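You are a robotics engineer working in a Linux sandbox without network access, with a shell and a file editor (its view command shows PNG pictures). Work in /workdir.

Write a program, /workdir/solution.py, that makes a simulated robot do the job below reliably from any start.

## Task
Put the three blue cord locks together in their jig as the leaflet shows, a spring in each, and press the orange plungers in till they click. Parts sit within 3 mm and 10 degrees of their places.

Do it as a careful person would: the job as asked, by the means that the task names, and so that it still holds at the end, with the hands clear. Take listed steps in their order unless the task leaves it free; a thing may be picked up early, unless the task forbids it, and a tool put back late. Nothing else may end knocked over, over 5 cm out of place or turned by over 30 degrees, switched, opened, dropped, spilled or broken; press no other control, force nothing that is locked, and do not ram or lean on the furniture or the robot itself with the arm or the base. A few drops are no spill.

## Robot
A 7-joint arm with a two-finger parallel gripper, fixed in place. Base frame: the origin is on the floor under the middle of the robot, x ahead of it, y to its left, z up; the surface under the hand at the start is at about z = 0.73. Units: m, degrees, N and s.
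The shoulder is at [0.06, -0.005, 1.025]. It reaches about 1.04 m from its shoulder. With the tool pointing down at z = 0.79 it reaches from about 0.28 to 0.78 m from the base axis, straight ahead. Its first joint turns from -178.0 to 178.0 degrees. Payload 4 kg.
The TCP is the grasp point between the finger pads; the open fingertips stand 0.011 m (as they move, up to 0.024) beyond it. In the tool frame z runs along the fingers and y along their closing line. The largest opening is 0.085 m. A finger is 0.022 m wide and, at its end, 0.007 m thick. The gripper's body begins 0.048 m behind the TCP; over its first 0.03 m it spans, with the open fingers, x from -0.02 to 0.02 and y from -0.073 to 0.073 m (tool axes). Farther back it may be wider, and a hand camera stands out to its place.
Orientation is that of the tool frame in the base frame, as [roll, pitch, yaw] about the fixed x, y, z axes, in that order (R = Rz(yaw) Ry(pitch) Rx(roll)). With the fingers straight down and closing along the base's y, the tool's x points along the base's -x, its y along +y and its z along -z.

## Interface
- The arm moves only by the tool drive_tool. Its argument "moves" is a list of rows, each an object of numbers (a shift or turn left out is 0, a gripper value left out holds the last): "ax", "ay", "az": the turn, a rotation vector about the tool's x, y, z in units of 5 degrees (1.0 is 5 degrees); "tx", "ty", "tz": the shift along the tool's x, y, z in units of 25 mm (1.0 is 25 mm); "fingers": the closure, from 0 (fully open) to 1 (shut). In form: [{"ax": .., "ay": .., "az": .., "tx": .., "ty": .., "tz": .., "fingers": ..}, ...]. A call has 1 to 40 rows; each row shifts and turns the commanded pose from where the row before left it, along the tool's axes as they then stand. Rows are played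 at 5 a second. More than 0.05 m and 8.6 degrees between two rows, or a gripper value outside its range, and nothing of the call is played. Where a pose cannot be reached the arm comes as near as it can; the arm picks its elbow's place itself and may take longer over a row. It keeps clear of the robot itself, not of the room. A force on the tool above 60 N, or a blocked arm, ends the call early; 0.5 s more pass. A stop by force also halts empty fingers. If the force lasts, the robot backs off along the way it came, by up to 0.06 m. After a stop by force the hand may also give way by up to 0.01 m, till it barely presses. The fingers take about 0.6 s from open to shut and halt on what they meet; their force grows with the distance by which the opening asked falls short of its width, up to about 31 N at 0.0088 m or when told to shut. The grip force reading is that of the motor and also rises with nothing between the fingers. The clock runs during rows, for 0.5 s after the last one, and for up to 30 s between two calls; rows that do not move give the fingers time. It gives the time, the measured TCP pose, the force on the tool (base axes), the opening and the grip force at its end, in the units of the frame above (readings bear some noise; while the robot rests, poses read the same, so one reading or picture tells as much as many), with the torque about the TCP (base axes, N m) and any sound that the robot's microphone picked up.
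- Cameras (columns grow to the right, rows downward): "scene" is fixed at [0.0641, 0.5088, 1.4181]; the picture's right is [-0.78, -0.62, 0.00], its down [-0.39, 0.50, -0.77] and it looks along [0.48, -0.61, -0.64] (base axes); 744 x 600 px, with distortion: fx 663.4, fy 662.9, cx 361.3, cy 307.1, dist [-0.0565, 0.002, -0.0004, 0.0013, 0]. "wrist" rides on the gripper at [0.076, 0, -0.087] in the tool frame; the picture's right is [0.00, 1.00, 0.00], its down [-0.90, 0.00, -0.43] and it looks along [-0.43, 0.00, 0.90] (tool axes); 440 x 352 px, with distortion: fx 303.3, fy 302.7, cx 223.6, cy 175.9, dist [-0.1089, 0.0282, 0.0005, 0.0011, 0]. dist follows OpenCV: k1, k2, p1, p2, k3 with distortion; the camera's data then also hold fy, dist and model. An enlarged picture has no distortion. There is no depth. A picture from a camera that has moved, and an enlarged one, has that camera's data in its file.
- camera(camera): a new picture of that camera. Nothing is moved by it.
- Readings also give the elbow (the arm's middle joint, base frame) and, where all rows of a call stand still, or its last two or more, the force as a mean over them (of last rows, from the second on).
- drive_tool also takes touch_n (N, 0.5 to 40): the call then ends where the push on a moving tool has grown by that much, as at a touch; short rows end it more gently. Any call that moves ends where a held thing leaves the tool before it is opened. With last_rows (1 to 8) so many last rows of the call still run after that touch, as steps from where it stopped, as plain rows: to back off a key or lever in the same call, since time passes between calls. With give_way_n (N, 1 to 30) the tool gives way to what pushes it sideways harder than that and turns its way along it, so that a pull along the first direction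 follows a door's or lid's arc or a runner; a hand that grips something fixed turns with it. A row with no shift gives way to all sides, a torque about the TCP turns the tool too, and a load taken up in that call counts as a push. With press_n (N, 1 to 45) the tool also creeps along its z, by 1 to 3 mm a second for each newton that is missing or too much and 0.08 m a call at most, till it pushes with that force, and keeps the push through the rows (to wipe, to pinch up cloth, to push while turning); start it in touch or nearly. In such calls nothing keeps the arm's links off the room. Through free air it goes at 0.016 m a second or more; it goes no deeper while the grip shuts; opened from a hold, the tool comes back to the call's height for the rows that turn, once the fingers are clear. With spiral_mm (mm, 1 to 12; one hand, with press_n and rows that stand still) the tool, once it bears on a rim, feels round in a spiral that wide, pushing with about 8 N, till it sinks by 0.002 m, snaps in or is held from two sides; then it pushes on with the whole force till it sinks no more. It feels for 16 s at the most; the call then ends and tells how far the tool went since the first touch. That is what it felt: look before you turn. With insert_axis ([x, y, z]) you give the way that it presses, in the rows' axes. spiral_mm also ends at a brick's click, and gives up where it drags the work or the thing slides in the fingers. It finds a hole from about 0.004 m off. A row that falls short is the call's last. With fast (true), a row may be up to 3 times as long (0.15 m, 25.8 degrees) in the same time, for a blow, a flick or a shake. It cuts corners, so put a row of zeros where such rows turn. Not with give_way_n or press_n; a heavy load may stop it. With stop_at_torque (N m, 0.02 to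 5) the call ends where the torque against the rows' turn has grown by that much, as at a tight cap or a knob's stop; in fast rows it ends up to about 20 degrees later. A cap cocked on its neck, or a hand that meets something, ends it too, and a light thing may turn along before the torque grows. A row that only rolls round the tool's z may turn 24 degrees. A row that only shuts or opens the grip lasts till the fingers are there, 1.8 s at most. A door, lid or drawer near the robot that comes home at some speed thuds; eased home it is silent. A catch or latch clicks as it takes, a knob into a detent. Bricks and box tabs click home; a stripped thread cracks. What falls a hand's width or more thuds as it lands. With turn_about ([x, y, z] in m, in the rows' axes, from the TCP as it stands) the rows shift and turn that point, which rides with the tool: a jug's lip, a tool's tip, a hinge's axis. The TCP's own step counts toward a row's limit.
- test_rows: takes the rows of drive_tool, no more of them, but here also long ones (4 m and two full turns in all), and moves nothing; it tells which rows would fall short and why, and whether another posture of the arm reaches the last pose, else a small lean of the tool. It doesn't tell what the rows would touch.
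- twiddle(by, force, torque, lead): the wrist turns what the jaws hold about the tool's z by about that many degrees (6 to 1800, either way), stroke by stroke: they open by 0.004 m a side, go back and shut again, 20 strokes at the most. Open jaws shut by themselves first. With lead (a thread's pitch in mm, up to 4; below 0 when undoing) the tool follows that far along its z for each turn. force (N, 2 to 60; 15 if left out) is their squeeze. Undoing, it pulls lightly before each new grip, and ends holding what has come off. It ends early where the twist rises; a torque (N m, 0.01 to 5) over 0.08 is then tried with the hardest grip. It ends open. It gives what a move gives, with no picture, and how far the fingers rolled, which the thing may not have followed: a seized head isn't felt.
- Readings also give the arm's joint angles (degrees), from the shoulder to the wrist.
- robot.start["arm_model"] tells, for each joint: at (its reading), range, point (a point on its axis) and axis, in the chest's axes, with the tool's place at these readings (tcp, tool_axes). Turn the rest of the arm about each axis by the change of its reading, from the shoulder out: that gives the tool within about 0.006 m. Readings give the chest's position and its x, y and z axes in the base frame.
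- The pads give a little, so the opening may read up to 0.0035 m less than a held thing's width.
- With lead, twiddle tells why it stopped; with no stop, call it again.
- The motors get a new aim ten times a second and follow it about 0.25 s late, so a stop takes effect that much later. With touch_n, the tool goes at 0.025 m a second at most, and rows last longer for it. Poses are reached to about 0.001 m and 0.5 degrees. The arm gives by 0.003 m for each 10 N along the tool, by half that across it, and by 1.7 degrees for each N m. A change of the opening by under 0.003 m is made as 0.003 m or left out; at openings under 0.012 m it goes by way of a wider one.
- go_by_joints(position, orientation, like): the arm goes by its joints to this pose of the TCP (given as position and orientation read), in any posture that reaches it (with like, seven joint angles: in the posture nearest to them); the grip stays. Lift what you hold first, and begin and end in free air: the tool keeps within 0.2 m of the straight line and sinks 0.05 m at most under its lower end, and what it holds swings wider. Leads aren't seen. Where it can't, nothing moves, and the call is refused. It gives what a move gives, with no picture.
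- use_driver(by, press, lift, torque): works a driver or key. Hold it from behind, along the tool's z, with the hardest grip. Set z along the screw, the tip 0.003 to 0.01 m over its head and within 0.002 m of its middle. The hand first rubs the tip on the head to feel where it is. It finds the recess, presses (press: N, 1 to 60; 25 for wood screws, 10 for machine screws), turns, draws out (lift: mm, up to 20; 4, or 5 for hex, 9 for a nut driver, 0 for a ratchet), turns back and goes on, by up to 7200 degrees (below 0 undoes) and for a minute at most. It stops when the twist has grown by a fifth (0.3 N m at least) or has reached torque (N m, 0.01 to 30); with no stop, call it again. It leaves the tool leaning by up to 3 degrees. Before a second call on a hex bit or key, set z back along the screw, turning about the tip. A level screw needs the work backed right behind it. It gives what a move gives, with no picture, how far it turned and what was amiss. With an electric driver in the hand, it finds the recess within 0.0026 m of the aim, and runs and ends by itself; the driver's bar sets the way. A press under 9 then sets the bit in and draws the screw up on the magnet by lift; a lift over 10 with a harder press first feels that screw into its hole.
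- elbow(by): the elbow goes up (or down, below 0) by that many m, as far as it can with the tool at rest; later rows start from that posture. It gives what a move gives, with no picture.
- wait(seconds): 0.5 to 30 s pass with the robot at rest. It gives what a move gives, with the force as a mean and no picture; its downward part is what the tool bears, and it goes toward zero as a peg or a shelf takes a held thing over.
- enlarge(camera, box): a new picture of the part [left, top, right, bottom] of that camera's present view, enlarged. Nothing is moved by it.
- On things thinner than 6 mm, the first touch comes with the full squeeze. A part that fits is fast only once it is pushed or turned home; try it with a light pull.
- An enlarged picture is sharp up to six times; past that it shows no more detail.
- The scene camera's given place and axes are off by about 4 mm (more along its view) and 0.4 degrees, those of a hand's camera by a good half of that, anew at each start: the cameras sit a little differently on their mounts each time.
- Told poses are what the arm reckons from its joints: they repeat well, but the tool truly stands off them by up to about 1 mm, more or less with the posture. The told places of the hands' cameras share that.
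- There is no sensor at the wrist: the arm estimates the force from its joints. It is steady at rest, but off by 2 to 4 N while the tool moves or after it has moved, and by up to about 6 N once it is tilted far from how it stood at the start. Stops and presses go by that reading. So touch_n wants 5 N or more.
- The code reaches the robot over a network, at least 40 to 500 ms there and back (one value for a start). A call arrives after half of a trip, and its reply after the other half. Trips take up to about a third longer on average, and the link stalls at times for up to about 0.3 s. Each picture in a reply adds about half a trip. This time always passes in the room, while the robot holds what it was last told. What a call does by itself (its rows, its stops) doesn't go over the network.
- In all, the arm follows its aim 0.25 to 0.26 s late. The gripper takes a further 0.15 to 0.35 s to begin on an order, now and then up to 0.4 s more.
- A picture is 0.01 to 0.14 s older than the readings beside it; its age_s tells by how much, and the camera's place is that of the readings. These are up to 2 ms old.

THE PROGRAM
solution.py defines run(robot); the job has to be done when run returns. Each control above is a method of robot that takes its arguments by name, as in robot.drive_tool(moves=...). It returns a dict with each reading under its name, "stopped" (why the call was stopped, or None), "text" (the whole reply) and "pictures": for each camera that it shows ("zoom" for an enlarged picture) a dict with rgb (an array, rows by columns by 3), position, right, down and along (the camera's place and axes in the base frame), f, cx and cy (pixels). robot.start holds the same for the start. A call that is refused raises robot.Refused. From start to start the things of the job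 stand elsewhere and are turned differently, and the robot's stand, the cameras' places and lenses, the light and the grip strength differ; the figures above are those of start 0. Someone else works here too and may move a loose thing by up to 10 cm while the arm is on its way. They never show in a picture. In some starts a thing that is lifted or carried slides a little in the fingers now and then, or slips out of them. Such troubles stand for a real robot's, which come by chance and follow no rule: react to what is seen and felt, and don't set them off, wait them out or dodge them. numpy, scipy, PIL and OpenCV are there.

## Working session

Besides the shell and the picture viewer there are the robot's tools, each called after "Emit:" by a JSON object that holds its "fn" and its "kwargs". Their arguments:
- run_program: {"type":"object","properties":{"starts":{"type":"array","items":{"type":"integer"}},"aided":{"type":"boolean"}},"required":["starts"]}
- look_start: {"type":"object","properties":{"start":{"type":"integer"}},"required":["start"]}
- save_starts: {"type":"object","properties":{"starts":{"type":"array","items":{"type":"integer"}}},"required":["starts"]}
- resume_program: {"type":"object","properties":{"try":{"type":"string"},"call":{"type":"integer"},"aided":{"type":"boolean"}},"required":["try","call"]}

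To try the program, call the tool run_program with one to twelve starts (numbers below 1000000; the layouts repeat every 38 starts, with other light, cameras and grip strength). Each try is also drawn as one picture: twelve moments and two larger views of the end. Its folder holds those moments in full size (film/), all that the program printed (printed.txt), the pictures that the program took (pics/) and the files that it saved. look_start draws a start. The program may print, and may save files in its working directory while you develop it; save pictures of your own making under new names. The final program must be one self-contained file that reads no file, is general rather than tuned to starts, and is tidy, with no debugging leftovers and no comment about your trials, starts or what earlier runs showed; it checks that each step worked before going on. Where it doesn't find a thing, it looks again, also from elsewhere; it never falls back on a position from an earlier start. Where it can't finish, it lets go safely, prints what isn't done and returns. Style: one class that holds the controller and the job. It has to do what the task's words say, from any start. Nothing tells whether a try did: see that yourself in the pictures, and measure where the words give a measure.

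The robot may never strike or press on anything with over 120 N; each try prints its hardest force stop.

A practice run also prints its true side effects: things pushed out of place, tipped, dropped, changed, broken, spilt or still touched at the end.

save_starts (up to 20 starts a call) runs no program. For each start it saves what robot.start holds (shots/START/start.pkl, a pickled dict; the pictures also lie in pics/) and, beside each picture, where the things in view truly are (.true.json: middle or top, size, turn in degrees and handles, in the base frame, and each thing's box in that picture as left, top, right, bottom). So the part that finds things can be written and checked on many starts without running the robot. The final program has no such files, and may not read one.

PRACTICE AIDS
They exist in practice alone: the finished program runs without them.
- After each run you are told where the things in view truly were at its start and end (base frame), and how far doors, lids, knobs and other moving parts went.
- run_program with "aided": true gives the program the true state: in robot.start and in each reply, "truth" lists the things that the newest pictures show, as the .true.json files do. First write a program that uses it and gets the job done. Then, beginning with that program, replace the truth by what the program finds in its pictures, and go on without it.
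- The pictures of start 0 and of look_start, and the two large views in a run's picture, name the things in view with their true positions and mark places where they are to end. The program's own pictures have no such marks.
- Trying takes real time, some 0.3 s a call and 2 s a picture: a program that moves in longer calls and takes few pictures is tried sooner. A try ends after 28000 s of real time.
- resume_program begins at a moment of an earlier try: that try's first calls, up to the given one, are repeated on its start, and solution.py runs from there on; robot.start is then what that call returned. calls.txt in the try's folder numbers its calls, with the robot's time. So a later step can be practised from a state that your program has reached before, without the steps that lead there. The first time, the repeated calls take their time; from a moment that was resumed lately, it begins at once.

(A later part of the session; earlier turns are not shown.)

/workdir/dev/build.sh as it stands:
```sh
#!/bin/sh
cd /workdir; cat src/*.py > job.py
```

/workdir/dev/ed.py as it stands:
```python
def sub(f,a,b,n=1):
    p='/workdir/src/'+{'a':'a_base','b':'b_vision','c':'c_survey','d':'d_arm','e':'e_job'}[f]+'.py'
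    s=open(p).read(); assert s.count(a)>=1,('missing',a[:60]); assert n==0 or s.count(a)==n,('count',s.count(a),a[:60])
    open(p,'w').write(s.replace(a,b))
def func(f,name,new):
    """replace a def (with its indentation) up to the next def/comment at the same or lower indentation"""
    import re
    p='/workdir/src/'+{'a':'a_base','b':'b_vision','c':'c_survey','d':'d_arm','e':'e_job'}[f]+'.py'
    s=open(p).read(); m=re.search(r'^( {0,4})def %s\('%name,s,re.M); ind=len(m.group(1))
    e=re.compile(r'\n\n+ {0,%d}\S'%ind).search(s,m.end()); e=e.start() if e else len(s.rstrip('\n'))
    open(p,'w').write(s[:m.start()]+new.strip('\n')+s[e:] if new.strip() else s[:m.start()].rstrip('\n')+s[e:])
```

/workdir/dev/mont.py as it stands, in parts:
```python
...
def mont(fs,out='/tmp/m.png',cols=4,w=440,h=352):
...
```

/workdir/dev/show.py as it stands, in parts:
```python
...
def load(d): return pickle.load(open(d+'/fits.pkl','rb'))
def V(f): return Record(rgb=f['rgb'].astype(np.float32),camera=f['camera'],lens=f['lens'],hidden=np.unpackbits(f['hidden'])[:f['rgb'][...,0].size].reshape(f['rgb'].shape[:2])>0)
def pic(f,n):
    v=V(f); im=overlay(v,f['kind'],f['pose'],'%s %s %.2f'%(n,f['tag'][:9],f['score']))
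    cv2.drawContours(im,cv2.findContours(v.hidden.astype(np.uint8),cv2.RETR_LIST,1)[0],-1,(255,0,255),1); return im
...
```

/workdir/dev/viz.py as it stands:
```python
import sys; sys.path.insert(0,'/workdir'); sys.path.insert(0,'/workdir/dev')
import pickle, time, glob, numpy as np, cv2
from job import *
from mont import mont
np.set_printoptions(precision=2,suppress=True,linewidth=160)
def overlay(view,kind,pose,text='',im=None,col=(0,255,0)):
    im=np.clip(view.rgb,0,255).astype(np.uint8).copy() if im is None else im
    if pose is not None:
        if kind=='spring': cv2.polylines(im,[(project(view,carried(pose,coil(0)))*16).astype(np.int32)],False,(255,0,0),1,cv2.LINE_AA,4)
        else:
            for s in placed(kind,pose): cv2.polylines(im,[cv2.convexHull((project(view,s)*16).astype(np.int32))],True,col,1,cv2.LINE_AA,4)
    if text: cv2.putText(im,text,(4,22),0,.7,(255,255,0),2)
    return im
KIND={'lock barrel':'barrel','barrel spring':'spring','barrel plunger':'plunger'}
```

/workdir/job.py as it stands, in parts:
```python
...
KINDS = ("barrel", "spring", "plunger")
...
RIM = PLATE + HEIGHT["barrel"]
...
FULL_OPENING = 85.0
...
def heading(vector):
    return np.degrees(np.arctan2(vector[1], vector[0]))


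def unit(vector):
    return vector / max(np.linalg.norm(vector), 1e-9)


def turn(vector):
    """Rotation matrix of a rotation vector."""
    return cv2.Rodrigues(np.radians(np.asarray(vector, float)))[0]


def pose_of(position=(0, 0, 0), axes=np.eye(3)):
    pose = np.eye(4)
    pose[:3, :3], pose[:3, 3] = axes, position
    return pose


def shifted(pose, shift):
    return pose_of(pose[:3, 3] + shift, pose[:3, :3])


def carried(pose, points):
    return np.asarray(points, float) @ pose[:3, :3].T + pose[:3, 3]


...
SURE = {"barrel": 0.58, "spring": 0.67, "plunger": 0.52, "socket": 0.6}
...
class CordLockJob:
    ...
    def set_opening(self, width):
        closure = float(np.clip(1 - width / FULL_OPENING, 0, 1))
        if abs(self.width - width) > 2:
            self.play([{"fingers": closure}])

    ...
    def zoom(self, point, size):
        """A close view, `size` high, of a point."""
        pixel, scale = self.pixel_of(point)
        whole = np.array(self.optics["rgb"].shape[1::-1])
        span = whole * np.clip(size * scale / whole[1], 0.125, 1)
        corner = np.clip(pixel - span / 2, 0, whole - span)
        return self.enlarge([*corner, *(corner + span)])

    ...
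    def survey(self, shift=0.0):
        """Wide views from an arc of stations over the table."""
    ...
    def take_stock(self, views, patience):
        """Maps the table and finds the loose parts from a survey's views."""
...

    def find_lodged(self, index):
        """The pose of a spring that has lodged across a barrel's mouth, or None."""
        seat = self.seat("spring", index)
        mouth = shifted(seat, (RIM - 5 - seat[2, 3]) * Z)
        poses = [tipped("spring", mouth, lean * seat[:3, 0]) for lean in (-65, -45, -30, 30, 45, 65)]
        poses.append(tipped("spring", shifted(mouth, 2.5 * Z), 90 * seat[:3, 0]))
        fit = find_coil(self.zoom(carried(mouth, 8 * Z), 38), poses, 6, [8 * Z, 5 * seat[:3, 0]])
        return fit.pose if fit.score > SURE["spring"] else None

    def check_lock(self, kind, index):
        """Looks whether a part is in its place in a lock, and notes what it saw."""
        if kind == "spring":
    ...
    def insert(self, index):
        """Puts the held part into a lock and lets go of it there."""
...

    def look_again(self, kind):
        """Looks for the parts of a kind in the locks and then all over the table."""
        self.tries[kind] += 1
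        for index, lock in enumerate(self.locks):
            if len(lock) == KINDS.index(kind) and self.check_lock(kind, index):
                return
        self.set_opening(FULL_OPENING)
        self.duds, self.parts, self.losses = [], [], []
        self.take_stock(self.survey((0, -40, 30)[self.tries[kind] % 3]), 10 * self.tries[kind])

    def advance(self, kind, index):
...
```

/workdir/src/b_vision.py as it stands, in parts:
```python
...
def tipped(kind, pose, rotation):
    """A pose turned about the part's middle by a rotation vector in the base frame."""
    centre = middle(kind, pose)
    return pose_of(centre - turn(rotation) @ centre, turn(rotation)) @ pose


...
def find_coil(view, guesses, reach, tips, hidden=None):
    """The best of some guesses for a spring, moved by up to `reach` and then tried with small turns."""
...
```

```bash
cd /workdir; cut -c1-220 runs/026_start6/log.txt | head -230 | tail -150
```

```text
t188 pick barrel[613.6 249.7 748.1]
    wide4 [('p', 551, 51, 0.87), ('b', 614, 251, 0.88), ('s', 564, 193, 0.69), ('s', 610, 94, 0.51), ('s', 511, 159, 0.63), ('s', 648, 95, 0.42), ('s', 629, 75, 0.71), ('s', 510, 97, 0.32), ('s', 487, 73, 0.38), ('s', 50
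    #46 pick barrel 0.94 [613.8 249.6 730.1] ax[-0.0, -0.0, 1.0] h153
    #47 pick barrel 0.93 [613.2 249.8 730.1] ax[-0.0, -0.0, 1.0] h152
   plan_grasp barrel [613.2 249.8 754.1] yaw/tilt [-27.5   0. ] w 19 gap 8 direct True rest 0 cost 0.1
  DROP barrel 1 [-0.8 -3.3] 793
t227 recover
t227 check_lock barrel 1
    #48 check_lock seated barrel 0.14 [761.5  22.9 737.9] ax[0.0, -0.0, 1.0] h92
t228 search_near barrel[757.9  26.1]
    wide5 [('b', 833, 67, 0.94), ('p', 747, -118, 0.77), ('p', 552, 53, 0.84), ('s', 680, -91, 0.64), ('p', 584, -172, 0.78), ('s', 564, 193, 0.47), ('s', 649, -34, 0.38), ('s', 511, 40, 0.63), ('s', 511, -19, 0.39), ('s
t236 check_spot barrel[833.  67.]
    #49 check_spot barrel 0.85 [815.   67.6 739.3] ax[0.99, 0.11, 0.0] h96
   plan_grasp barrel [836.8  70.  733.1] yaw/tilt [ 6.3 10. ] w 26 gap 8 direct False rest -90 cost 14.3
   plan_grasp barrel [831.4 330.2 754.1] yaw/tilt [40.8 30. ] w 26 gap 8 direct False rest 0 cost 7.0
t242 pick barrel[831.5 330.2 748.1]
    wide6 [('b', 832, 330, 0.88), ('s', 892, 317, 0.91), ('s', 746, 473, 0.59), ('s', 752, 434, 0.73), ('s', 735, 523, 0.43), ('s', 693, 512, 0.94), ('s', 724, 431, 0.49), ('s', 736, 538, 0.4), ('s', 717, 469, 0.18), ('s
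t249 check_spot spring[892. 317.]
    #50 check_spot spring 0.47 [920.8 323.3 736. ] ax[-0.05, -1.0, 0.0] h-3
    #51 pick barrel 0.91 [831.1 330.1 730.1] ax[-0.0, -0.0, 1.0] h129
    #52 pick barrel 0.92 [831.1 330.3 730.1] ax[-0.0, -0.0, 1.0] h130
   plan_grasp barrel [831.  330.2 754.1] yaw/tilt [39.9 30. ] w 26 gap 8 direct False rest 0 cost 6.8
t263 put_down 0.0
    #53 measure_grip barrel 0.97 [829.7 330.1 760.3] ax[0.01, 0.0, 1.0] h130
    #54 measure_grip barrel 0.98 [829.8 330.3 762.5] ax[0.01, 0.0, 1.0] h130
    #55 measure_grip barrel 0.98 [829.9 330.2 762.9] ax[0.01, 0.0, 1.0] h130
   measure_grip (True, '[-11.9   0.3  44.5] ax[0.51, 0.0, -0.86] h-90', 'w26.0')
    wide7 [('b', 811, 82, 0.51), ('s', 613, 97, 0.27), ('s', 514, 220, 0.51), ('s', 783, 117, 0.16)]
    #56 measure_grip barrel 0.98 [679.3 169.5 800.6] ax[0.01, 0.0, 1.0] h136
    #57 measure_grip barrel 0.98 [679.4 169.6 802.4] ax[0.01, 0.0, 1.0] h136
    #58 measure_grip barrel 0.99 [675.8 165.5 803.2] ax[0.12, 0.12, 0.99] h136
   measure_grip (True, '[-11.6   0.6  44.6] ax[0.51, 0.01, -0.86] h-90', 'w26.0')
   plan_grasp barrel [836.8  70.  733.1] yaw/tilt [ 6.3 10. ] w 26 gap 8 direct False rest -90 cost 14.4
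   plan_grasp barrel [678.9 169.4 754.1] yaw/tilt [-44.4   0. ] w 19 gap 8 direct True rest 0 cost 0.5
t278 pick barrel[678.8 169.4 748.1]
    wide8 [('b', 679, 170, 0.87), ('p', 551, 52, 0.87), ('s', 563, 194, 0.51), ('s', 646, 91, 0.36), ('s', 512, 80, 0.58), ('s', 451, 88, 0.58), ('s', 628, -16, 0.68), ('s', 512, 39, 0.38), ('s', 732, 114, 0.15), ('s', 5
    #59 pick barrel 0.94 [678.7 169.  730. ] ax[-0.0, -0.0, 1.0] h137
    #60 pick barrel 0.93 [678.1 169.1 730.1] ax[-0.0, -0.0, 1.0] h136
   plan_grasp barrel [678.1 169.1 754.1] yaw/tilt [-44.2   0. ] w 19 gap 8 direct True rest 0 cost 0.2
  !! pick RuntimeError('a barrel is not where it was') [678.1 169.2 814.6] [9.7, 58.3, -13.5, 56.3, 12.3, 66.7, -66.0]
t304 recover
t304 search_near barrel[678.1 169.1]
    wide9 [('b', 625, 179, 0.85), ('p', 552, 52, 0.83), ('s', 568, 192, 0.59), ('s', 512, 158, 0.62), ('s', 648, 90, 0.31), ('s', 511, 116, 0.38), ('s', 373, 120, 0.55), ('s', 466, 11, 0.48), ('s', 628, -15, 0.63), ('s',
t309 check_spot barrel[625. 179.]
    #61 check_spot barrel 0.94 [625.8 178.  730. ] ax[-0.0, -0.0, 1.0] h137
   plan_grasp barrel [836.8  70.  733.1] yaw/tilt [ 6.3 10. ] w 26 gap 8 direct False rest -90 cost 14.4
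   plan_grasp barrel [625.7 177.9 754. ] yaw/tilt [-42.7   0. ] w 19 gap 8 direct True rest 0 cost 0.2
t312 pick barrel[625.8 177.9 748. ]
    wide10 [('b', 626, 179, 0.87), ('p', 551, 51, 0.84), ('s', 566, 192, 0.67), ('s', 512, 125, 0.48), ('s', 415, 92, 0.51), ('s', 511, 95, 0.5), ('s', 647, 95, 0.25), ('s', 610, 94, 0.23), ('s', 504, 152, 0.3), ('s', 51
    #62 pick barrel 0.93 [626.  177.8 730. ] ax[-0.0, 0.0, 1.0] h138
    #63 pick barrel 0.94 [625.8 178.1 730.1] ax[-0.0, -0.0, 1.0] h137
   plan_grasp barrel [625.8 178.1 754.1] yaw/tilt [-43.   0.] w 19 gap 8 direct True rest 0 cost 0.2
t329 insert 1
    #64 measure_grip barrel 0.98 [759.2  30.9 805. ] ax[-0.0, -0.0, 1.0] h89
    #65 measure_grip barrel 0.98 [759.2  30.3 806.4] ax[-0.0, -0.03, 1.0] h89
    #66 measure_grip barrel 0.98 [759.2  29.9 807.4] ax[-0.0, -0.04, 1.0] h89
   measure_grip (True, '[-1.   0.1 48.2] ax[0.0, 0.0, -1.0] h-179', 'w18.9')
    #67 insert socket 0.80 [758.3  28.9 738.3] ax[0.0, 0.0, 1.0] h90
    #68 measure_grip barrel 0.97 [758.   28.6 755.8] ax[0.0, 0.0, 1.0] h89
    #69 measure_grip barrel 0.97 [758.   27.9 757.1] ax[0.0, -0.02, 1.0] h89
    #70 measure_grip barrel 0.97 [758.   27.6 758.1] ax[0.01, -0.04, 1.0] h90
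   measure_grip (True, '[-0.7 -0.3 48.2] ax[-0.0, 0.01, -1.0] h-178', 'w18.9')
   lower_into (True, 'foot-seat', array([0.3, 0.4, 0.1]), 'F', array([-1. ,  0.9,  5.4]))
t346 check_lock barrel 1
    #71 check_lock seated barrel 0.93 [758.5  28.5 738.2] ax[-0.0, 0.0, 1.0] h91
   plan_grasp barrel [836.8  70.  733.1] yaw/tilt [ 6.3 10. ] w 26 gap 8 direct False rest -90 cost 14.6
t347 pick barrel[832.8  69.6 739.3]
    wide11 [('b', 834, 71, 0.93), ('s', 644, 92, 0.42), ('s', 625, -17, 0.63), ('s', 626, 73, 0.62), ('s', 626, 28, 0.59)]
    #72 pick barrel 0.84 [814.7  66.5 739.3] ax[0.99, 0.11, -0.0] h96
    #73 pick barrel 0.83 [814.8  66.9 739.3] ax[0.99, 0.11, -0.0] h96
   plan_grasp barrel [836.7  69.2 733.1] yaw/tilt [ 6.1 10. ] w 26 gap 8 direct False rest -90 cost 14.3
t374 put_down -90.0
    #74 measure_grip barrel 0.90 [814.2  67.6 769.3] ax[1.0, 0.08, -0.01] h95
    #75 measure_grip barrel 0.89 [814.3  67.6 769.6] ax[1.0, 0.08, -0.02] h95
    #76 measure_grip barrel 0.91 [814.3  67.6 769.8] ax[1.0, 0.08, -0.05] h94
   measure_grip (True, '[-21.    0.   13.7] ax[0.98, 0.03, 0.18] h-88', 'w25.6')
    wide12 [('s', 647, 91, 0.46), ('s', 614, 96, 0.24), ('s', 518, 205, 0.39), ('s', 629, 29, 0.62), ('p', 570, 57, 0.15), ('s', 629, 75, 0.42)]
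t381 check_spot spring[647.  91.]
    #77 check_spot spring 0.36 [640.   88.3 730. ] ax[0.0, 0.0, 1.0] h30
t381 check_spot spring[629.  75.]
    #78 check_spot spring 0.43 [623.9  73.8 730. ] ax[0.0, 0.0, 1.0] h-120
    #79 measure_grip barrel 0.90 [675.4 166.3 809.4] ax[0.22, -0.98, 0.0] h12
    #80 measure_grip barrel 0.90 [675.4 166.5 809.2] ax[0.21, -0.98, 0.0] h12
    #81 measure_grip barrel 0.89 [675.4 166.4 808.8] ax[0.22, -0.98, 0.04] h12
   measure_grip (True, '[-21.   -0.4  13.8] ax[0.98, 0.02, 0.18] h-89', 'w25.6')
   plan_grasp barrel [679.7 145.5 739. ] yaw/tilt [-77.3 -45. ] w 26 gap 8 direct False rest 0 cost 7.4
t393 pick barrel[678.8 149.4 739.3]
    wide13 [('b', 677, 144, 0.93), ('p', 551, 52, 0.8), ('s', 558, 195, 0.46), ('s', 511, 65, 0.6), ('s', 512, 85, 0.35), ('s', 509, 104, 0.29), ('s', 498, 86, 0.26), ('s', 512, 31, 0.22), ('s', 468, 108, 0.22), ('s', 47
    #82 pick barrel 0.88 [673.4 166.6 739.3] ax[0.23, -0.97, -0.0] h13
    #83 pick barrel 0.85 [673.  166.8 739.3] ax[0.23, -0.97, 0.0] h13
   plan_grasp barrel [678.1 145.4 739. ] yaw/tilt [-76.7 -45. ] w 26 gap 8 direct False rest 0 cost 7.3
t422 put_down 0.0
    #84 measure_grip barrel 0.66 [673.4 167.4 770. ] ax[0.23, -0.97, -0.0] h13
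    #85 measure_grip barrel 0.66 [673.7 166.3 770.2] ax[0.23, -0.97, -0.0] h13
    #86 measure_grip barrel 0.56 [672.8 170.8 770. ] ax[0.22, -0.97, -0.04] h13
   measure_grip (True, '[-16.5   0.   39.1] ax[0.71, 0.0, -0.71] h-91', 'w26.0')
    wide14 [('p', 551, 51, 0.88), ('s', 680, -92, 0.45), ('s', 649, 94, 0.56), ('s', 610, 94, 0.49), ('s', 628, -19, 0.97), ('s', 629, 74, 0.74), ('s', 562, 188, 0.25), ('s', 629, 27, 0.87)]
t430 check_spot spring[610.  94.]
    #87 check_spot spring 0.30 [622.6 108.3 736. ] ax[0.0, -1.0, 0.0] h-0
    #88 measure_grip barrel 0.54 [678.5 148.5 801.2] ax[0.02, 0.01, 1.0] h16
    #89 measure_grip barrel 0.64 [679.8 144.5 798.5] ax[-0.03, 0.1, 0.99] h15
    #90 measure_grip barrel 0.98 [677.6 146.  802.3] ax[0.05, 0.1, 0.99] h20
   measure_grip (True, '[-12.4   2.6  40.2] ax[0.64, -0.08, -0.76] h-98', 'w26.0')
      t437 [676.1 166.7 772.6] F [-1.2  1.   5.4] w26.0 stopped in row 12: the force on the tool changed by as much as was asked; the commanded pose now lies on the row's line, as far along as the tool got ["stopped in r
   plan_grasp barrel [679.8 149.7 754.9] yaw/tilt [20.6  0. ] w 19 gap 8 direct True rest 0 cost 0.5
t440 pick barrel[678.8 149.4 748.9]
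    wide15 [('b', 679, 153, 0.85), ('p', 550, 51, 0.89), ('s', 649, 92, 0.75), ('s', 611, 95, 0.52), ('s', 564, 193, 0.47), ('s', 510, 177, 0.6), ('s', 473, 45, 0.72), ('s', 627, -18, 0.88), ('s', 423, 166, 0.54), ('s', 
    #91 pick barrel 0.87 [679.1 153.3 730.1] ax[-0.0, -0.0, 1.0] h21
    #92 pick barrel 0.89 [678.9 153.5 730.1] ax[-0.0, -0.0, 1.0] h22
   plan_grasp barrel [678.9 153.5 754.1] yaw/tilt [21.8  0. ] w 19 gap 8 direct True rest 0 cost 0.0
t464 insert 2
      t467 [722.  116.6 833.7] F [-1.   0.3  0.5] w0.0 stopped in row 14: the held thing left the tool; the commanded pose is now the measured one ['stopped in row 14: the held thing left the tool; the commanded pose is 
  !! insert RuntimeError('the barrel left the fingers') [722.  116.6 833.7] [0.9, 64.2, -29.9, 43.5, 27.7, 77.1, 37.0]
t467 recover
t467 search_near barrel[722.1 116.5]
    wide16 [('b', 675, 133, 0.94), ('p', 553, 53, 0.79), ('p', 584, -173, 0.81), ('s', 564, 193, 0.64), ('s', 681, -83, 0.43), ('s', 647, 91, 0.54), ('s', 867, -189, 0.42), ('s', 510, 152, 0.6), ('s', 392, 141, 0.53), ('
t472 check_spot barrel[675. 133.]
    #93 check_spot barrel 0.82 [691.1 128.3 739.3] ax[-0.99, 0.17, 0.0] h80
   plan_grasp barrel [669.4 132.  731.2] yaw/tilt [-9.6  0. ] w 26 gap 8 direct False rest 90 cost 14.3
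t476 pick barrel[673.4 131.3 739.3]
    wide17 [('b', 676, 129, 0.93), ('p', 551, 52, 0.88), ('s', 683, -83, 0.34), ('s', 512, 77, 0.67), ('s', 644, 94, 0.35), ('s', 649, -33, 0.33), ('s', 627, -16, 0.68), ('s', 514, 26, 0.4), ('s', 742, -62, 0.16), ('s', 
t482 check_spot spring[644.  94.]
    #94 check_spot spring 0.36 [639.3 107.  736. ] ax[-0.16, -0.99, 0.0] h-9
t482 check_spot spring[628.  75.]
    #95 check_spot spring 0.40 [623.2  75.1 730. ] ax[0.0, 0.0, 1.0] h120
    #96 pick barrel 0.89 [690.8 128.7 739.3] ax[-0.99, 0.16, 0.0] h81
    #97 pick barrel 0.86 [690.6 128.5 739.3] ax[-0.99, 0.17, -0.0] h80
   plan_grasp barrel [668.9 132.1 732.2] yaw/tilt [-9.6 -5. ] w 26 gap 8 direct False rest 90 cost 14.2
t502 put_down 90.0
    #98 measure_grip barrel 0.90 [690.5 128.6 769.9] ax[-0.99, 0.16, 0.0] h81
    #99 measure_grip barrel 0.93 [691.2 128.4 771.4] ax[-0.99, 0.17, -0.02] h80
    #100 measure_grip barrel 0.93 [691.5 128.3 772. ] ax[-0.99, 0.16, -0.04] h81
   measure_grip (True, '[22.6  0.3 12.8] ax[-0.99, 0.0, 0.11] h-90', 'w26.0')
    wide18 [('s', 566, 193, 0.47), ('s', 645, 92, 0.41), ('s', 628, 74, 0.46), ('s', 610, 92, 0.16)]
    #101 measure_grip barrel 0.91 [683.8 132.  808.2] ax[-0.25, 0.97, 0.02] h15
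    #102 measure_grip barrel 0.94 [683.8 131.5 809.4] ax[-0.25, 0.97, -0.01] h14
    #103 measure_grip barrel 0.61 [684.2 130.5 817.1] ax[-0.22, 0.81, -0.54] h16
   measure_grip (True, '[22.4  0.1 14.4] ax[-1.0, 0.01, 0.09] h-90', 'w26.0')
   plan_grasp barrel [677.8 153.3 739. ] yaw/tilt [-75.6  45. ] w 26 gap 8 direct False rest 0 cost 7.4
t516 pick barrel[678.8 149.4 739.3]
    wide19 [('b', 678, 152, 0.92), ('p', 551, 50, 0.86), ('s', 562, 196, 0.86), ('s', 611, 95, 0.8), ('s', 648, 94, 0.76), ('s', 630, 72, 0.95), ('s', 630, -20, 0.9), ('s', 630, 26, 1.02), ('s', 507, 131, 0.28), ('s', 48
    #104 pick barrel 0.89 [685.  132.1 739.3] ax[-0.25, 0.97, 0.0] h14
    #105 pick barrel 0.87 [684.2 131.9 739.3] ax[-0.25, 0.97, -0.0] h14
   plan_grasp barrel [678.8 153.2 739. ] yaw/tilt [-75.6  45. ] w 26 gap 8 direct False rest 0 cost 7.4
t538 put_down 0.0
    #106 measure_grip barrel 0.81 [684.2 131.8 769.7] ax[-0.24, 0.97, -0.01] h14
    #107 measure_grip barrel 0.85 [684.2 132.2 771.5] ax[-0.24, 0.97, -0.05] h14
    #108 measure_grip barrel 0.84 [684.2 132.4 772.6] ax[-0.24, 0.97, -0.06] h14
   measure_grip (True, '[16.6 -0.4 38.1] ax[-0.74, -0.0, -0.68] h-90', 'w26.0')
    wide20 [('s', 569, 186, 0.48), ('s', 552, 203, 0.39), ('b', 475, 246, 0.71), ('s', 717, 394, 0.29), ('s', 525, 238, 0.23), ('s', 754, 401, 0.23), ('s', 490, 219, 0.22), ('s', 736, 406, 0.25), ('p', 715, 422, 0.22), (
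```

```bash
cd /workdir; grep -n "DROP spring" runs/026_start6/log.txt; awk '/DROP spring/{f=1} f' runs/026_start6/log.txt | cut -c1-170 | head -70
```

```text
305:  DROP spring 2 [2.7 6.9] 819
  DROP spring 2 [2.7 6.9] 819
t750 recover
t750 check_lock spring 2
    #141 check_lock spring 0.42 [759.4  83.7 741.6] ax[-0.01, 0.37, 0.93] h-89
    #142 check_lock spring 0.67 [757.6  85.5 769.5] ax[-0.29, -0.21, 0.93] h96
t754 search_near spring[761.6  92.1]
    wide27 [('p', 746, -118, 0.77), ('p', 551, 52, 0.84), ('p', 584, -172, 0.8), ('s', 510, 62, 0.47), ('s', 483, 96, 0.47), ('s', 509, 100, 0.34), ('s', 648, -34, 0.22),
t761 check_spot spring[510.  62.]
    #143 check_spot spring 0.31 [494.7  60.8 736. ] ax[1.0, -0.0, 0.0] h90
t766 check_spot spring[483.  96.]
    #144 check_spot spring 0.32 [494.5 107.3 736. ] ax[1.0, -0.0, 0.0] h135
t768 check_spot spring[509. 100.]
    #145 check_spot spring 0.32 [494.5 122.  736. ] ax[1.0, -0.0, 0.0] h-90
t770 scan_jig
    #146 scan_jig spring 0.00 [751.2 -32.2 744. ] ax[0.99, -0.16, 0.0] h-99
    #147 scan_jig spring 0.00 [750.7  21.  744. ] ax[0.99, -0.16, 0.0] h-99
    #148 scan_jig spring 0.57 [769.9  25.7 744. ] ax[1.0, -0.0, 0.0] h-90
    #149 scan_jig spring 0.55 [770.9  21.2 736. ] ax[1.0, -0.0, 0.0] h-90
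    #150 scan_jig spring 0.59 [768.9  32.8 756. ] ax[1.0, -0.0, 0.0] h-90
    #151 scan_jig spring 0.00 [751.   94.7 744. ] ax[0.99, -0.16, 0.0] h81
t786 look_again spring
t786 check_lock spring 2
    #152 check_lock spring 0.42 [759.4  83.7 741.6] ax[-0.01, 0.37, 0.93] h-89
    #153 check_lock spring 0.69 [758.1  86.  769.5] ax[-0.29, -0.21, 0.93] h-18
t794 survey -40
    wide28 [('p', 748, -118, 0.76), ('p', 551, 52, 0.75), ('p', 585, -171, 0.66), ('s', 613, 91, 0.33), ('s', 610, -35, 0.25), ('s', 643, 95, 0.23), ('s', 601, -172, 0.19
t820 check_spot spring[613.  91.]
    #154 check_spot spring 0.29 [616.4  84.5 730. ] ax[0.0, 0.0, 1.0] h-120
t830 check_spot spring[610. -35.]
    #155 check_spot spring 0.30 [616.  -28.7 730. ] ax[0.0, 0.0, 1.0] h-120
t833 check_spot plunger[ 748. -118.]
    #156 check_spot plunger 0.95 [ 747.4 -117.4  730. ] ax[-0.0, 0.0, 1.0] h14
t836 check_spot plunger[551.  52.]
    #157 check_spot plunger 0.95 [551.3  51.8 730. ] ax[0.0, -0.0, 1.0] h119
t841 check_spot plunger[ 585. -171.]
    #158 check_spot plunger 0.95 [ 585.3 -171.5  730. ] ax[-0.0, 0.0, 1.0] h13
t844 scan_jig
    #159 scan_jig spring 0.55 [758.7 -62.8 738. ] ax[0.0, 0.0, 1.0] h-150
    #160 scan_jig spring 0.55 [758.7 -64.1 736. ] ax[0.0, 0.0, 1.0] h-150
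    #161 scan_jig spring 0.58 [758.7 -67.2 730. ] ax[0.0, 0.0, 1.0] h-150
    #162 scan_jig spring 0.60 [731.8 -30.3 744. ] ax[1.0, -0.0, 0.0] h90
    #163 scan_jig spring 0.58 [731.4 -34.9 736. ] ax[1.0, -0.0, 0.0] h90
    #164 scan_jig spring 0.60 [732.8 -22.8 756. ] ax[1.0, -0.0, 0.0] h90
    #165 scan_jig spring 0.00 [751.1  76.5 744. ] ax[0.99, -0.1, 0.0] h-96
    #166 scan_jig spring 0.00 [751.1  95.  744. ] ax[0.99, -0.16, 0.0] h-99
t861 check_spot spring[643.  95.]
    #167 check_spot spring 0.38 [646.   83.8 736. ] ax[1.0, -0.0, 0.0] h90
t866 check_spot spring[ 601. -172.]
    #168 check_spot spring 0.41 [ 590.8 -181.1  730. ] ax[0.0, 0.0, 1.0] h120
t871 check_spot spring[738. -62.]
    #169 check_spot spring 0.37 [737.3 -47.1 730. ] ax[0.0, 0.0, 1.0] h-120
t875 check_spot spring[ 734. -110.]
    #170 check_spot spring 0.39 [ 741.5 -129.2  730. ] ax[0.0, 0.0, 1.0] h90
t878 check_spot spring[ 766. -321.]
    #171 check_spot spring 0.40 [ 758.  -327.6  736. ] ax[0.0, -1.0, 0.0] h0
t886 check_spot spring[ 737. -325.]
    #172 check_spot spring 0.40 [ 732.2 -322.3  736. ] ax[0.0, -1.0, 0.0] h0
t888 check_spot spring[628. -16.]
    #173 check_spot spring 0.43 [624.6 -18.4 730. ] ax[0.0, 0.0, 1.0] h120
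t896 check_spot spring[628.  29.]
    #174 check_spot spring 0.43 [624.5  26.8 730. ] ax[0.0, 0.0, 1.0] h150
t898 check_spot spring[360.  33.]
    #175 check_spot spring 0.46 [352.2  42.8 736. ] ax[0.59, -0.81, 0.0] h-144
t902 check_spot spring[627.  76.]
    #176 check_spot spring 0.42 [624.7  71.6 730. ] ax[0.0, 0.0, 1.0] h150
t906 look_again spring
t906 check_lock spring 2
    #177 check_lock spring 0.42 [759.4  83.5 741.6] ax[-0.01, 0.37, 0.93] h-89
    #178 check_lock spring 0.68 [758.1  85.7 769.5] ax[-0.29, -0.21, 0.93] h134
t916 survey 30
```

```bash
cd /workdir; cat dev/show.py | head -40; python3 dev/show.py runs/026_start6 141-142 152-153 177-178
```

```text
from viz import *
def load(d): return pickle.load(open(d+'/fits.pkl','rb'))
def V(f): return Record(rgb=f['rgb'].astype(np.float32),camera=f['camera'],lens=f['lens'],hidden=np.unpackbits(f['hidden'])[:f['rgb'][...,0].size].reshape(f['rgb'].shape[:2])>0)
def pic(f,n):
    v=V(f); im=overlay(v,f['kind'],f['pose'],'%s %s %.2f'%(n,f['tag'][:9],f['score']))
    cv2.drawContours(im,cv2.findContours(v.hidden.astype(np.uint8),cv2.RETR_LIST,1)[0],-1,(255,0,255),1); return im
if __name__=='__main__':
    D=load(sys.argv[1]); ims=[]
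    for a in sys.argv[2:]:
        if a[0]=='w':
            for f in D['wides'][int(a[1:])]:
                im=f['rgb'].copy(); cv2.drawContours(im,cv2.findContours(V(f).hidden.astype(np.uint8),cv2.RETR_LIST,1)[0],-1,(255,0,255),1); ims.append(im)
        elif a[0].isdigit():
            r=[int(x) for x in a.split('-')]
            ims+=[pic(D['fits'][n],n) for n in range(r[0],min(r[-1]+1,len(D['fits'])))]
        else: ims+=[pic(f,n) for n,f in enumerate(D['fits']) if f['tag']==a]
    c=min(len(ims),4) if len(ims)<=8 else 6 if len(ims)<=24 else 8; w=min(440,1600//c); mont(ims,cols=c,w=w,h=w*4//5)
```

View /tmp/m.png

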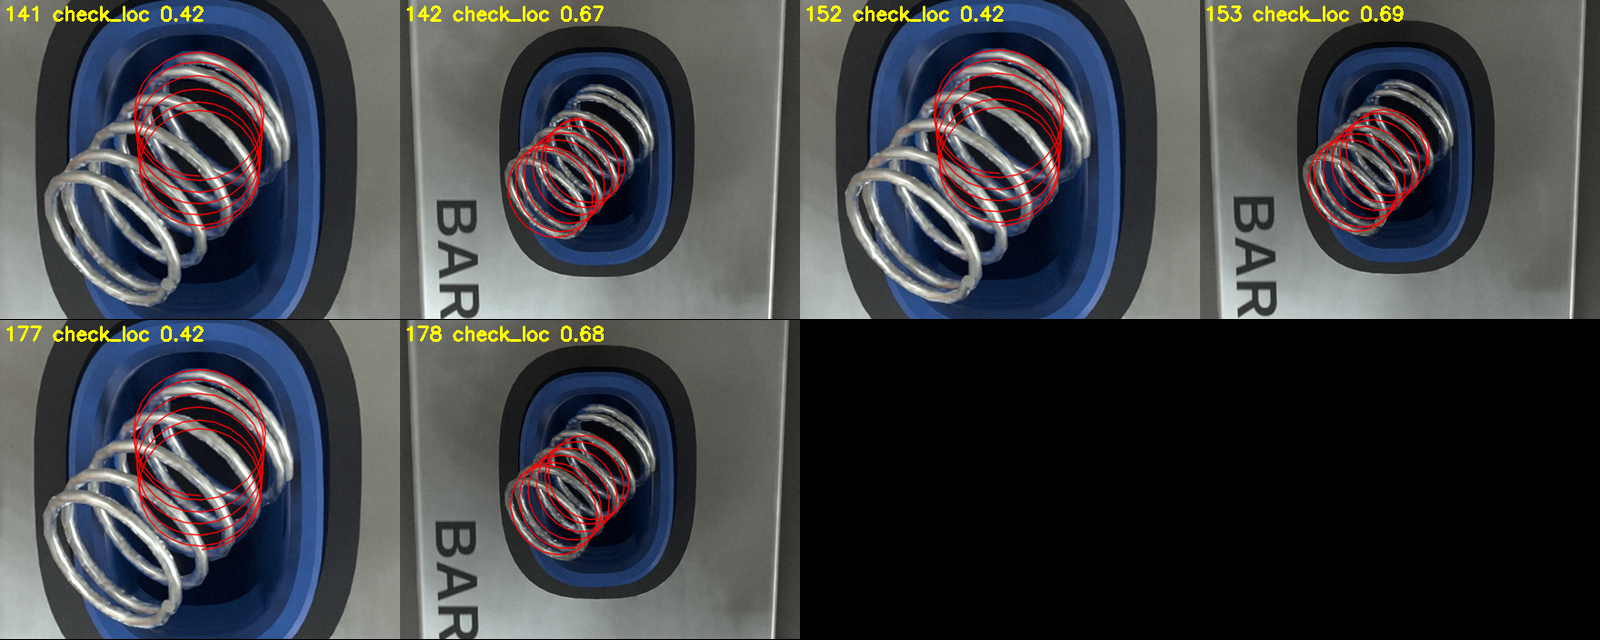

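```bash
cd /workdir; cat > dev/t20.py <<'E'
import sys,glob; sys.path.insert(0,'/workdir/dev')
from show import *
import time
def lodged(view,seat):
    mouth = shifted(seat, (RIM - 5 - seat[2, 3]) * Z)
    poses = [tipped("spring", shifted(mouth, 2.5 * (lean == 90) * Z), lean * (seat[:3, :3] @ turn(yaw * Z))[:, 0])
             for lean in (30, 45, 65, 90) for yaw in (-50,-25, 0, 25,50,130,155, 180, 205,230)]
    fit = find_coil(view, poses, 6, [])
    tip=unit(np.cross(Z,fit.pose[:3,2]))
    return find_coil(view,[fit.pose],2,[4*Z,3*tip])
ims=[]
for d in sorted(glob.glob('runs/02[3-9]*')):
    try: D=load(d)
    except Exception: continue
    F=D['fits']
    for n,f in enumerate(F):
        if f['kind']=='spring' and f['tag'] in('check_lock','pick') and f['pose'][2,3]>762:
            # seat from previous seated barrel nearest
            b=[g['pose'] for g in F[:n] if g['kind']=='seated barrel' and g['score']>.6]
            if not b: continue
            b=min(b,key=lambda p:np.linalg.norm(p[:2,3]-f['pose'][:2,3]))
            seat=pose_of([*b[:2,3],SEAT['spring']],turn(heading(b[:3,0])*Z))
            t=time.time(); r=lodged(V(f),seat)
            print(d,n,f['tag'],'%.2f -> %.2f'%(f['score'],r.score),r.pose[:3,2].round(2),'%.1fs'%(time.time()-t))
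            if r.score>.55: g=dict(f); g['pose']=r.pose; g['score']=r.score; ims.append(pic(g,n))
mont(ims[:32],cols=8,w=200,h=160)
E
python3 dev/t20.py
```

```text
runs/024_start1 57 check_lock 0.82 -> 0.82 [-0.71  0.01  0.71] 0.5s
runs/024_start1 58 pick 0.81 -> 0.83 [-0.7   0.06  0.71] 0.5s
runs/024_start1 59 pick 0.85 -> 0.85 [-0.71  0.01  0.71] 0.5s
runs/024_start1 74 check_lock 0.82 -> 0.82 [0.71 0.01 0.71] 0.5s
runs/024_start1 75 pick 0.85 -> 0.86 [-0.83  0.05  0.56] 0.4s
runs/024_start1 76 pick 0.86 -> 0.88 [-0.83 -0.02  0.56] 0.4s
runs/024_start1 102 check_lock 0.55 -> 0.55 [-1.   -0.03 -0.  ] 0.5s
runs/024_start10 105 check_lock 0.55 -> 0.55 [ 1.   -0.02  0.  ] 0.4s
runs/024_start13 67 check_lock 0.86 -> 0.86 [-0.71  0.01  0.71] 0.5s
runs/024_start13 68 pick 0.83 -> 0.83 [-0.71  0.01  0.71] 0.4s
runs/024_start13 69 pick 0.86 -> 0.86 [-0.71  0.01  0.71] 0.4s
runs/024_start13 85 check_lock 0.80 -> 0.79 [-0.33  0.38  0.87] 0.5s
runs/024_start13 86 pick 0.72 -> 0.86 [-0.56  0.43  0.71] 0.5s
runs/024_start13 87 pick 0.67 -> 0.85 [-0.56  0.43  0.71] 0.4s
runs/024_start24 62 check_lock 0.84 -> 0.84 [0.71 0.01 0.71] 0.5s
runs/024_start24 63 pick 0.89 -> 0.89 [0.71 0.01 0.71] 0.4s
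runs/024_start24 64 pick 0.88 -> 0.88 [0.71 0.01 0.71] 0.4s
runs/024_start24 82 check_lock 0.90 -> 0.90 [ 0.63 -0.01  0.78] 0.4s
runs/024_start24 83 pick 0.88 -> 0.88 [ 0.71 -0.01  0.71] 0.4s
runs/024_start24 84 pick 0.89 -> 0.89 [ 0.5  -0.01  0.87] 0.4s
runs/024_start27 64 check_lock 0.87 -> 0.88 [0.71 0.05 0.71] 0.4s
runs/024_start27 65 pick 0.88 -> 0.88 [0.7  0.09 0.71] 0.4s
runs/024_start27 66 pick 0.88 -> 0.88 [0.7  0.09 0.71] 0.4s
runs/024_start27 89 check_lock 0.81 -> 0.81 [ 0.45 -0.22  0.87] 0.4s
runs/024_start27 90 pick 0.79 -> 0.79 [-0.5   0.01  0.87] 0.4s
runs/024_start27 91 pick 0.85 -> 0.85 [-0.7   0.11  0.71] 0.4s
runs/024_start36 106 check_lock 0.88 -> 0.88 [ 0.5  -0.    0.87] 0.4s
runs/024_start36 107 pick 0.88 -> 0.88 [ 0.63 -0.    0.78] 0.4s
runs/024_start36 108 pick 0.89 -> 0.89 [ 0.5  -0.    0.87] 0.4s
runs/024_start36 123 check_lock 0.54 -> 0.56 [-1.    0.02  0.05] 0.4s
runs/024_start36 156 check_lock 0.83 -> 0.83 [-0.71  0.    0.71] 0.4s
runs/024_start36 157 pick 0.80 -> 0.80 [-0.71  0.    0.71] 0.4s
runs/024_start36 158 pick 0.87 -> 0.87 [-0.71  0.    0.71] 0.4s
runs/026_start1 107 check_lock 0.82 -> 0.82 [ 0.65 -0.29  0.71] 0.4s
runs/026_start1 108 pick 0.85 -> 0.92 [ 0.65 -0.29  0.71] 0.4s
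runs/026_start1 109 pick 0.85 -> 0.90 [ 0.65 -0.29  0.71] 0.4s
runs/026_start18 104 check_lock 0.83 -> 0.83 [-0.71 -0.03  0.71] 0.4s
runs/026_start18 105 pick 0.84 -> 0.84 [-0.7  -0.12  0.71] 0.4s
runs/026_start18 106 pick 0.84 -> 0.84 [-0.7  -0.12  0.71] 0.4s
runs/026_start18 131 check_lock 0.60 -> 0.65 [0.99 0.01 0.1 ] 0.4s
runs/026_start2 75 check_lock 0.54 -> 0.54 [-0.71 -0.01  0.71] 0.4s
runs/026_start2 94 check_lock 0.53 -> 0.53 [-0.71 -0.01  0.71] 0.4s
runs/026_start2 115 check_lock 0.55 -> 0.55 [-0.71 -0.01  0.71] 0.4s
runs/026_start2 146 check_lock 0.54 -> 0.54 [-0.71 -0.01  0.71] 0.4s
runs/026_start2 189 check_lock 0.54 -> 0.53 [-0.71 -0.01  0.71] 0.4s
runs/026_start21 90 check_lock 0.54 -> 0.54 [-0.71  0.01  0.71] 0.4s
runs/026_start21 120 check_lock 0.53 -> 0.53 [-0.71 -0.03  0.71] 0.4s
runs/026_start29 107 check_lock 0.56 -> 0.64 [-1.   -0.04  0.  ] 0.4s
runs/026_start33 109 check_lock 0.55 -> 0.55 [-0.71 -0.02  0.71] 0.4s
runs/026_start33 181 check_lock 0.55 -> 0.55 [1.   0.02 0.  ] 0.4s
runs/026_start33 202 check_lock 0.54 -> 0.54 [-1.   -0.02  0.  ] 0.4s
runs/026_start33 234 check_lock 0.54 -> 0.54 [1.   0.02 0.  ] 0.4s
runs/026_start33 283 check_lock 0.55 -> 0.55 [1.   0.02 0.  ] 0.4s
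runs/026_start6 142 check_lock 0.67 -> 0.78 [-0.58 -0.56  0.59] 0.5s
runs/026_start6 153 check_lock 0.69 -> 0.79 [-0.58 -0.56  0.59] 0.4s
runs/026_start6 178 check_lock 0.68 -> 0.80 [-0.58 -0.56  0.59] 0.5s
runs/026_start6 210 check_lock 0.66 -> 0.74 [-0.51 -0.63  0.59] 0.5s
runs/026_start6 253 check_lock 0.66 -> 0.78 [-0.58 -0.56  0.59] 0.4s
```

View /tmp/m.png

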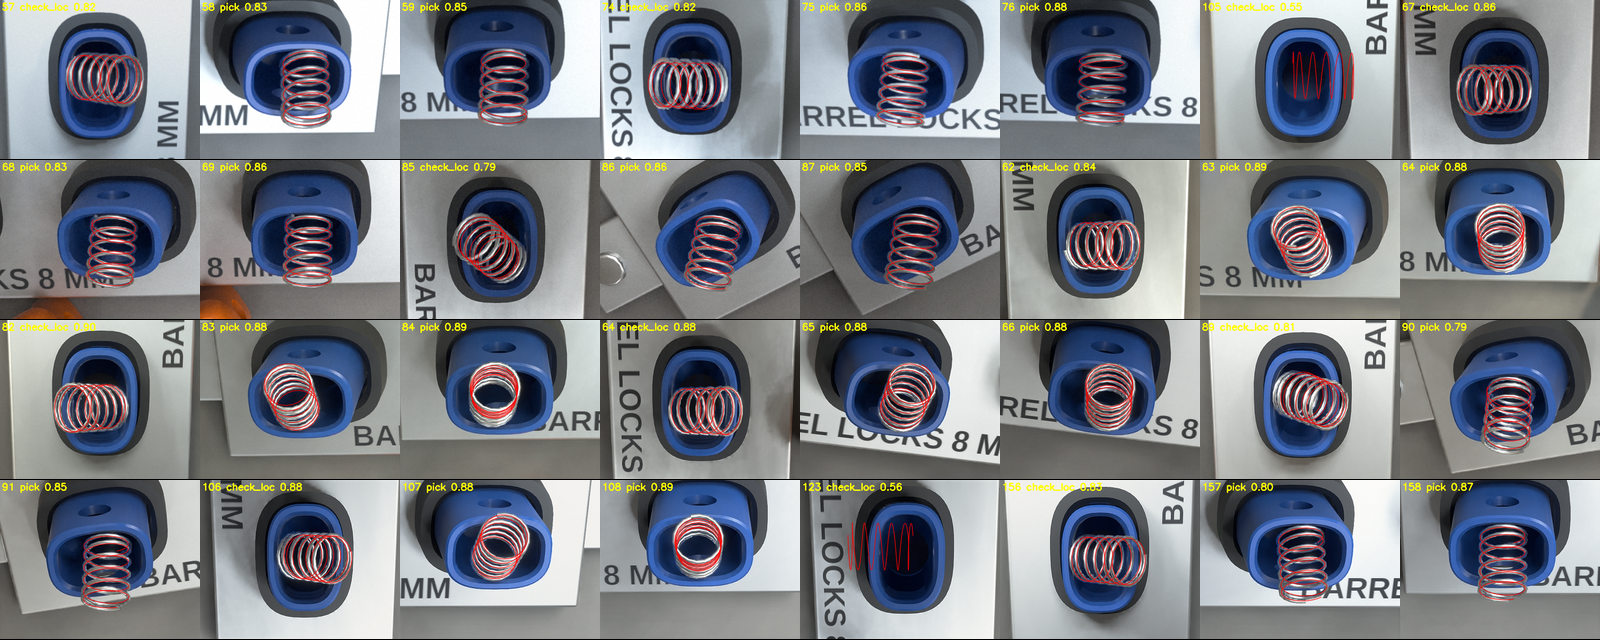

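```bash
cd /workdir; cp /tmp/m.png /tmp/m1.png; grep -n "#131 " -B6 -A12 runs/026_start18/log.txt | cut -c1-150; grep -n "#107 " -B4 -A10 runs/026_start29/log.txt | cut -c1-150
```

```text
257-    #127 scan_jig spring 0.57 [607.9 128.6 738. ] ax[0.0, 0.0, 1.0] h-150
258-    #128 scan_jig spring 0.58 [607.9 127.8 736. ] ax[0.0, 0.0, 1.0] h-150
259-    #129 scan_jig spring 0.61 [607.9 125.5 730. ] ax[0.0, 0.0, 1.0] h-150
260-t680 look_again spring
261-t680 check_lock spring 2
262-    #130 check_lock spring 0.55 [608.1  84.2 741.6] ax[-0.0, 0.37, 0.93] h152
263:    #131 check_lock spring 0.60 [611.5  86.1 778.8] ax[1.0, 0.01, 0.09] h-92
264-t689 survey -40
265-    wide17 [('s', 438, -102, 0.32), ('s', 465, 104, 0.29), ('s', 579, -144, 0.22), ('s', 502, 101, 0.27), ('p', 255, 45, 0.54), ('s', 682, -324, 0
266-t719 check_spot spring[ 438. -102.]
267-    #132 check_spot spring 0.91 [ 440.6 -100.8  730. ] ax[0.0, 0.0, 1.0] h150
268-t728 check_spot plunger[255.  45.]
269-    #133 check_spot plunger 0.00 [251.9  58.3 762. ] ax[0.0, -0.0, -1.0] h30
270-t732 check_spot plunger[226. 106.]
271-    #134 check_spot plunger 0.00 [232.5  99.1 730. ] ax[-0.0, 0.0, 1.0] h46
272-t735 scan_jig
273-t735 check_spot plunger[ 488. -196.]
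274-    #135 check_spot plunger 0.76 [ 485.  -203.2  730. ] ax[0.0, -0.0, 1.0] h129
275-t741 check_spot plunger[ 491. -118.]
220-  DROP spring 2 [-10.4   1. ] 795
221-t481 recover
222-t481 check_lock spring 2
223-    #106 check_lock spring 0.51 [608.2  84.7 741.6] ax[-0.01, -0.37, 0.93] h88
224:    #107 check_lock spring 0.56 [608.5  84.1 779.5] ax[1.0, -0.03, 0.0] h88
225-t484 search_near spring[597.6  84.7]
226-    wide17 [('s', 357, 51, 0.58), ('s', 556, 91, 0.35), ('s', 360, -15, 0.4), ('s', 360, 97, 0.28), ('s', 499, -33, 0.18), ('s', 498, 95, 0.17), (
227-t489 check_spot spring[357.  51.]
228-    #108 check_spot spring 0.43 [335.3  59.6 736. ] ax[1.0, -0.0, 0.0] h90
229-t494 check_spot spring[556.  91.]
230-    #109 check_spot spring 0.88 [541.2  91.  736. ] ax[1.0, -0.0, 0.0] h-90
231-t497 scan_jig
232-   plan_grasp spring [551.2  91.  735.8] yaw/tilt [  0. -25.] w 12 gap 8 direct False rest -10 cost 10.4
233-t497 pick spring[549.2  91.  736. ]
234-    wide18 [('s', 365, 62, 0.63), ('s', 555, 91, 0.38), ('s', 498, -32, 0.44), ('s', 499, 94, 0.37), ('s', 364, -9, 0.27), ('s', 477, -16, 0.52), 
```

```bash
cd /workdir; python3 - <<'E'
import sys; sys.path.insert(0,'dev')
from ed import *
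func('e','find_lodged','''    def find_lodged(self, index):
        """The pose of a spring that has lodged across a barrel's mouth, or None."""
        seat = self.seat("spring", index)
        mouth = shifted(seat, (RIM - 5 - seat[2, 3]) * Z)
        poses = [tipped("spring", shifted(mouth, 2.5 * (lean == 90) * Z), side * lean * turn(yaw * Z) @ seat[:3, 0])
                 for lean, yaw, side in product((30, 45, 65, 90), range(-50, 51, 25), (-1, 1))]
        view = self.zoom(carried(mouth, 8 * Z), 38)
        rough = find_coil(view, poses, 6, []).pose
        fit = find_coil(view, [rough], 2, [4 * Z, 3 * unit(np.cross(Z, rough[:3, 2]))])
        return fit.pose if fit.score > SURE["spring"] + 0.03 else None
''')
func('e','look_again','''    def look_again(self, kind):
        """Looks for the parts of a kind in the locks and then all over the table."""
        self.tries[kind] += 1
        self.duds, self.parts, self.losses = [], [], []
        for index, lock in enumerate(self.locks):
            if len(lock) == KINDS.index(kind):
                self.check_lock(kind, index)
        self.set_opening(FULL_OPENING)
        self.take_stock(self.survey((0, -40, 30)[self.tries[kind] % 3]), 10 * self.tries[kind])
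''')
E
dev/build.sh; cat runs/026_start33/printed.txt;  grep -n '!!\|DROP' runs/026_start33/log.txt | cut -c1-200
```

```text
DROP barrel 1 [-2.1 -2.8] 795
Setback: the barrel left the fingers
DROP spring 1 [ 4.2 -8.3] 817
Setback: the spring left the fingers
Setback: the hand can't get to its place
Setback: the place for the spring is not as it should be
Setback: a barrel is not where it was
DROP plunger 0 [-1.6  1.4] 823
Setback: the plunger left the fingers
Setback: the plunger does not go in
Not done: lock 3 lacks its spring, plunger.
end t1635 real 1691 cpu 144
102:  DROP barrel 1 [-2.1 -2.8] 795
204:  DROP spring 1 [ 4.2 -8.3] 817
250:  !! insert RuntimeError("the hand can't get to its place") [708.9  77.8 809.1] [-8.6, 67.0, -46.6, 51.5, 44.1, 75.5, 64.2]
268:  !! insert RuntimeError('the place for the spring is not as it should be') [708.8  79.4 858.7] [-8.6, 64.2, -48.8, 48.4, 43.2, 81.0, 65.4]
297:  !! pick RuntimeError('a barrel is not where it was') [710.1  75.2 821.3] [-9.8, 67.5, -51.3, 50.6, 47.7, 78.3, 88.0]
604:  DROP plunger 0 [-1.6  1.4] 823
707:  !! insert RuntimeError('the plunger does not go in') [707.9  76.3 823.9] [2.0, 59.0, -11.8, 52.4, 10.3, 69.2, -101.3]
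```

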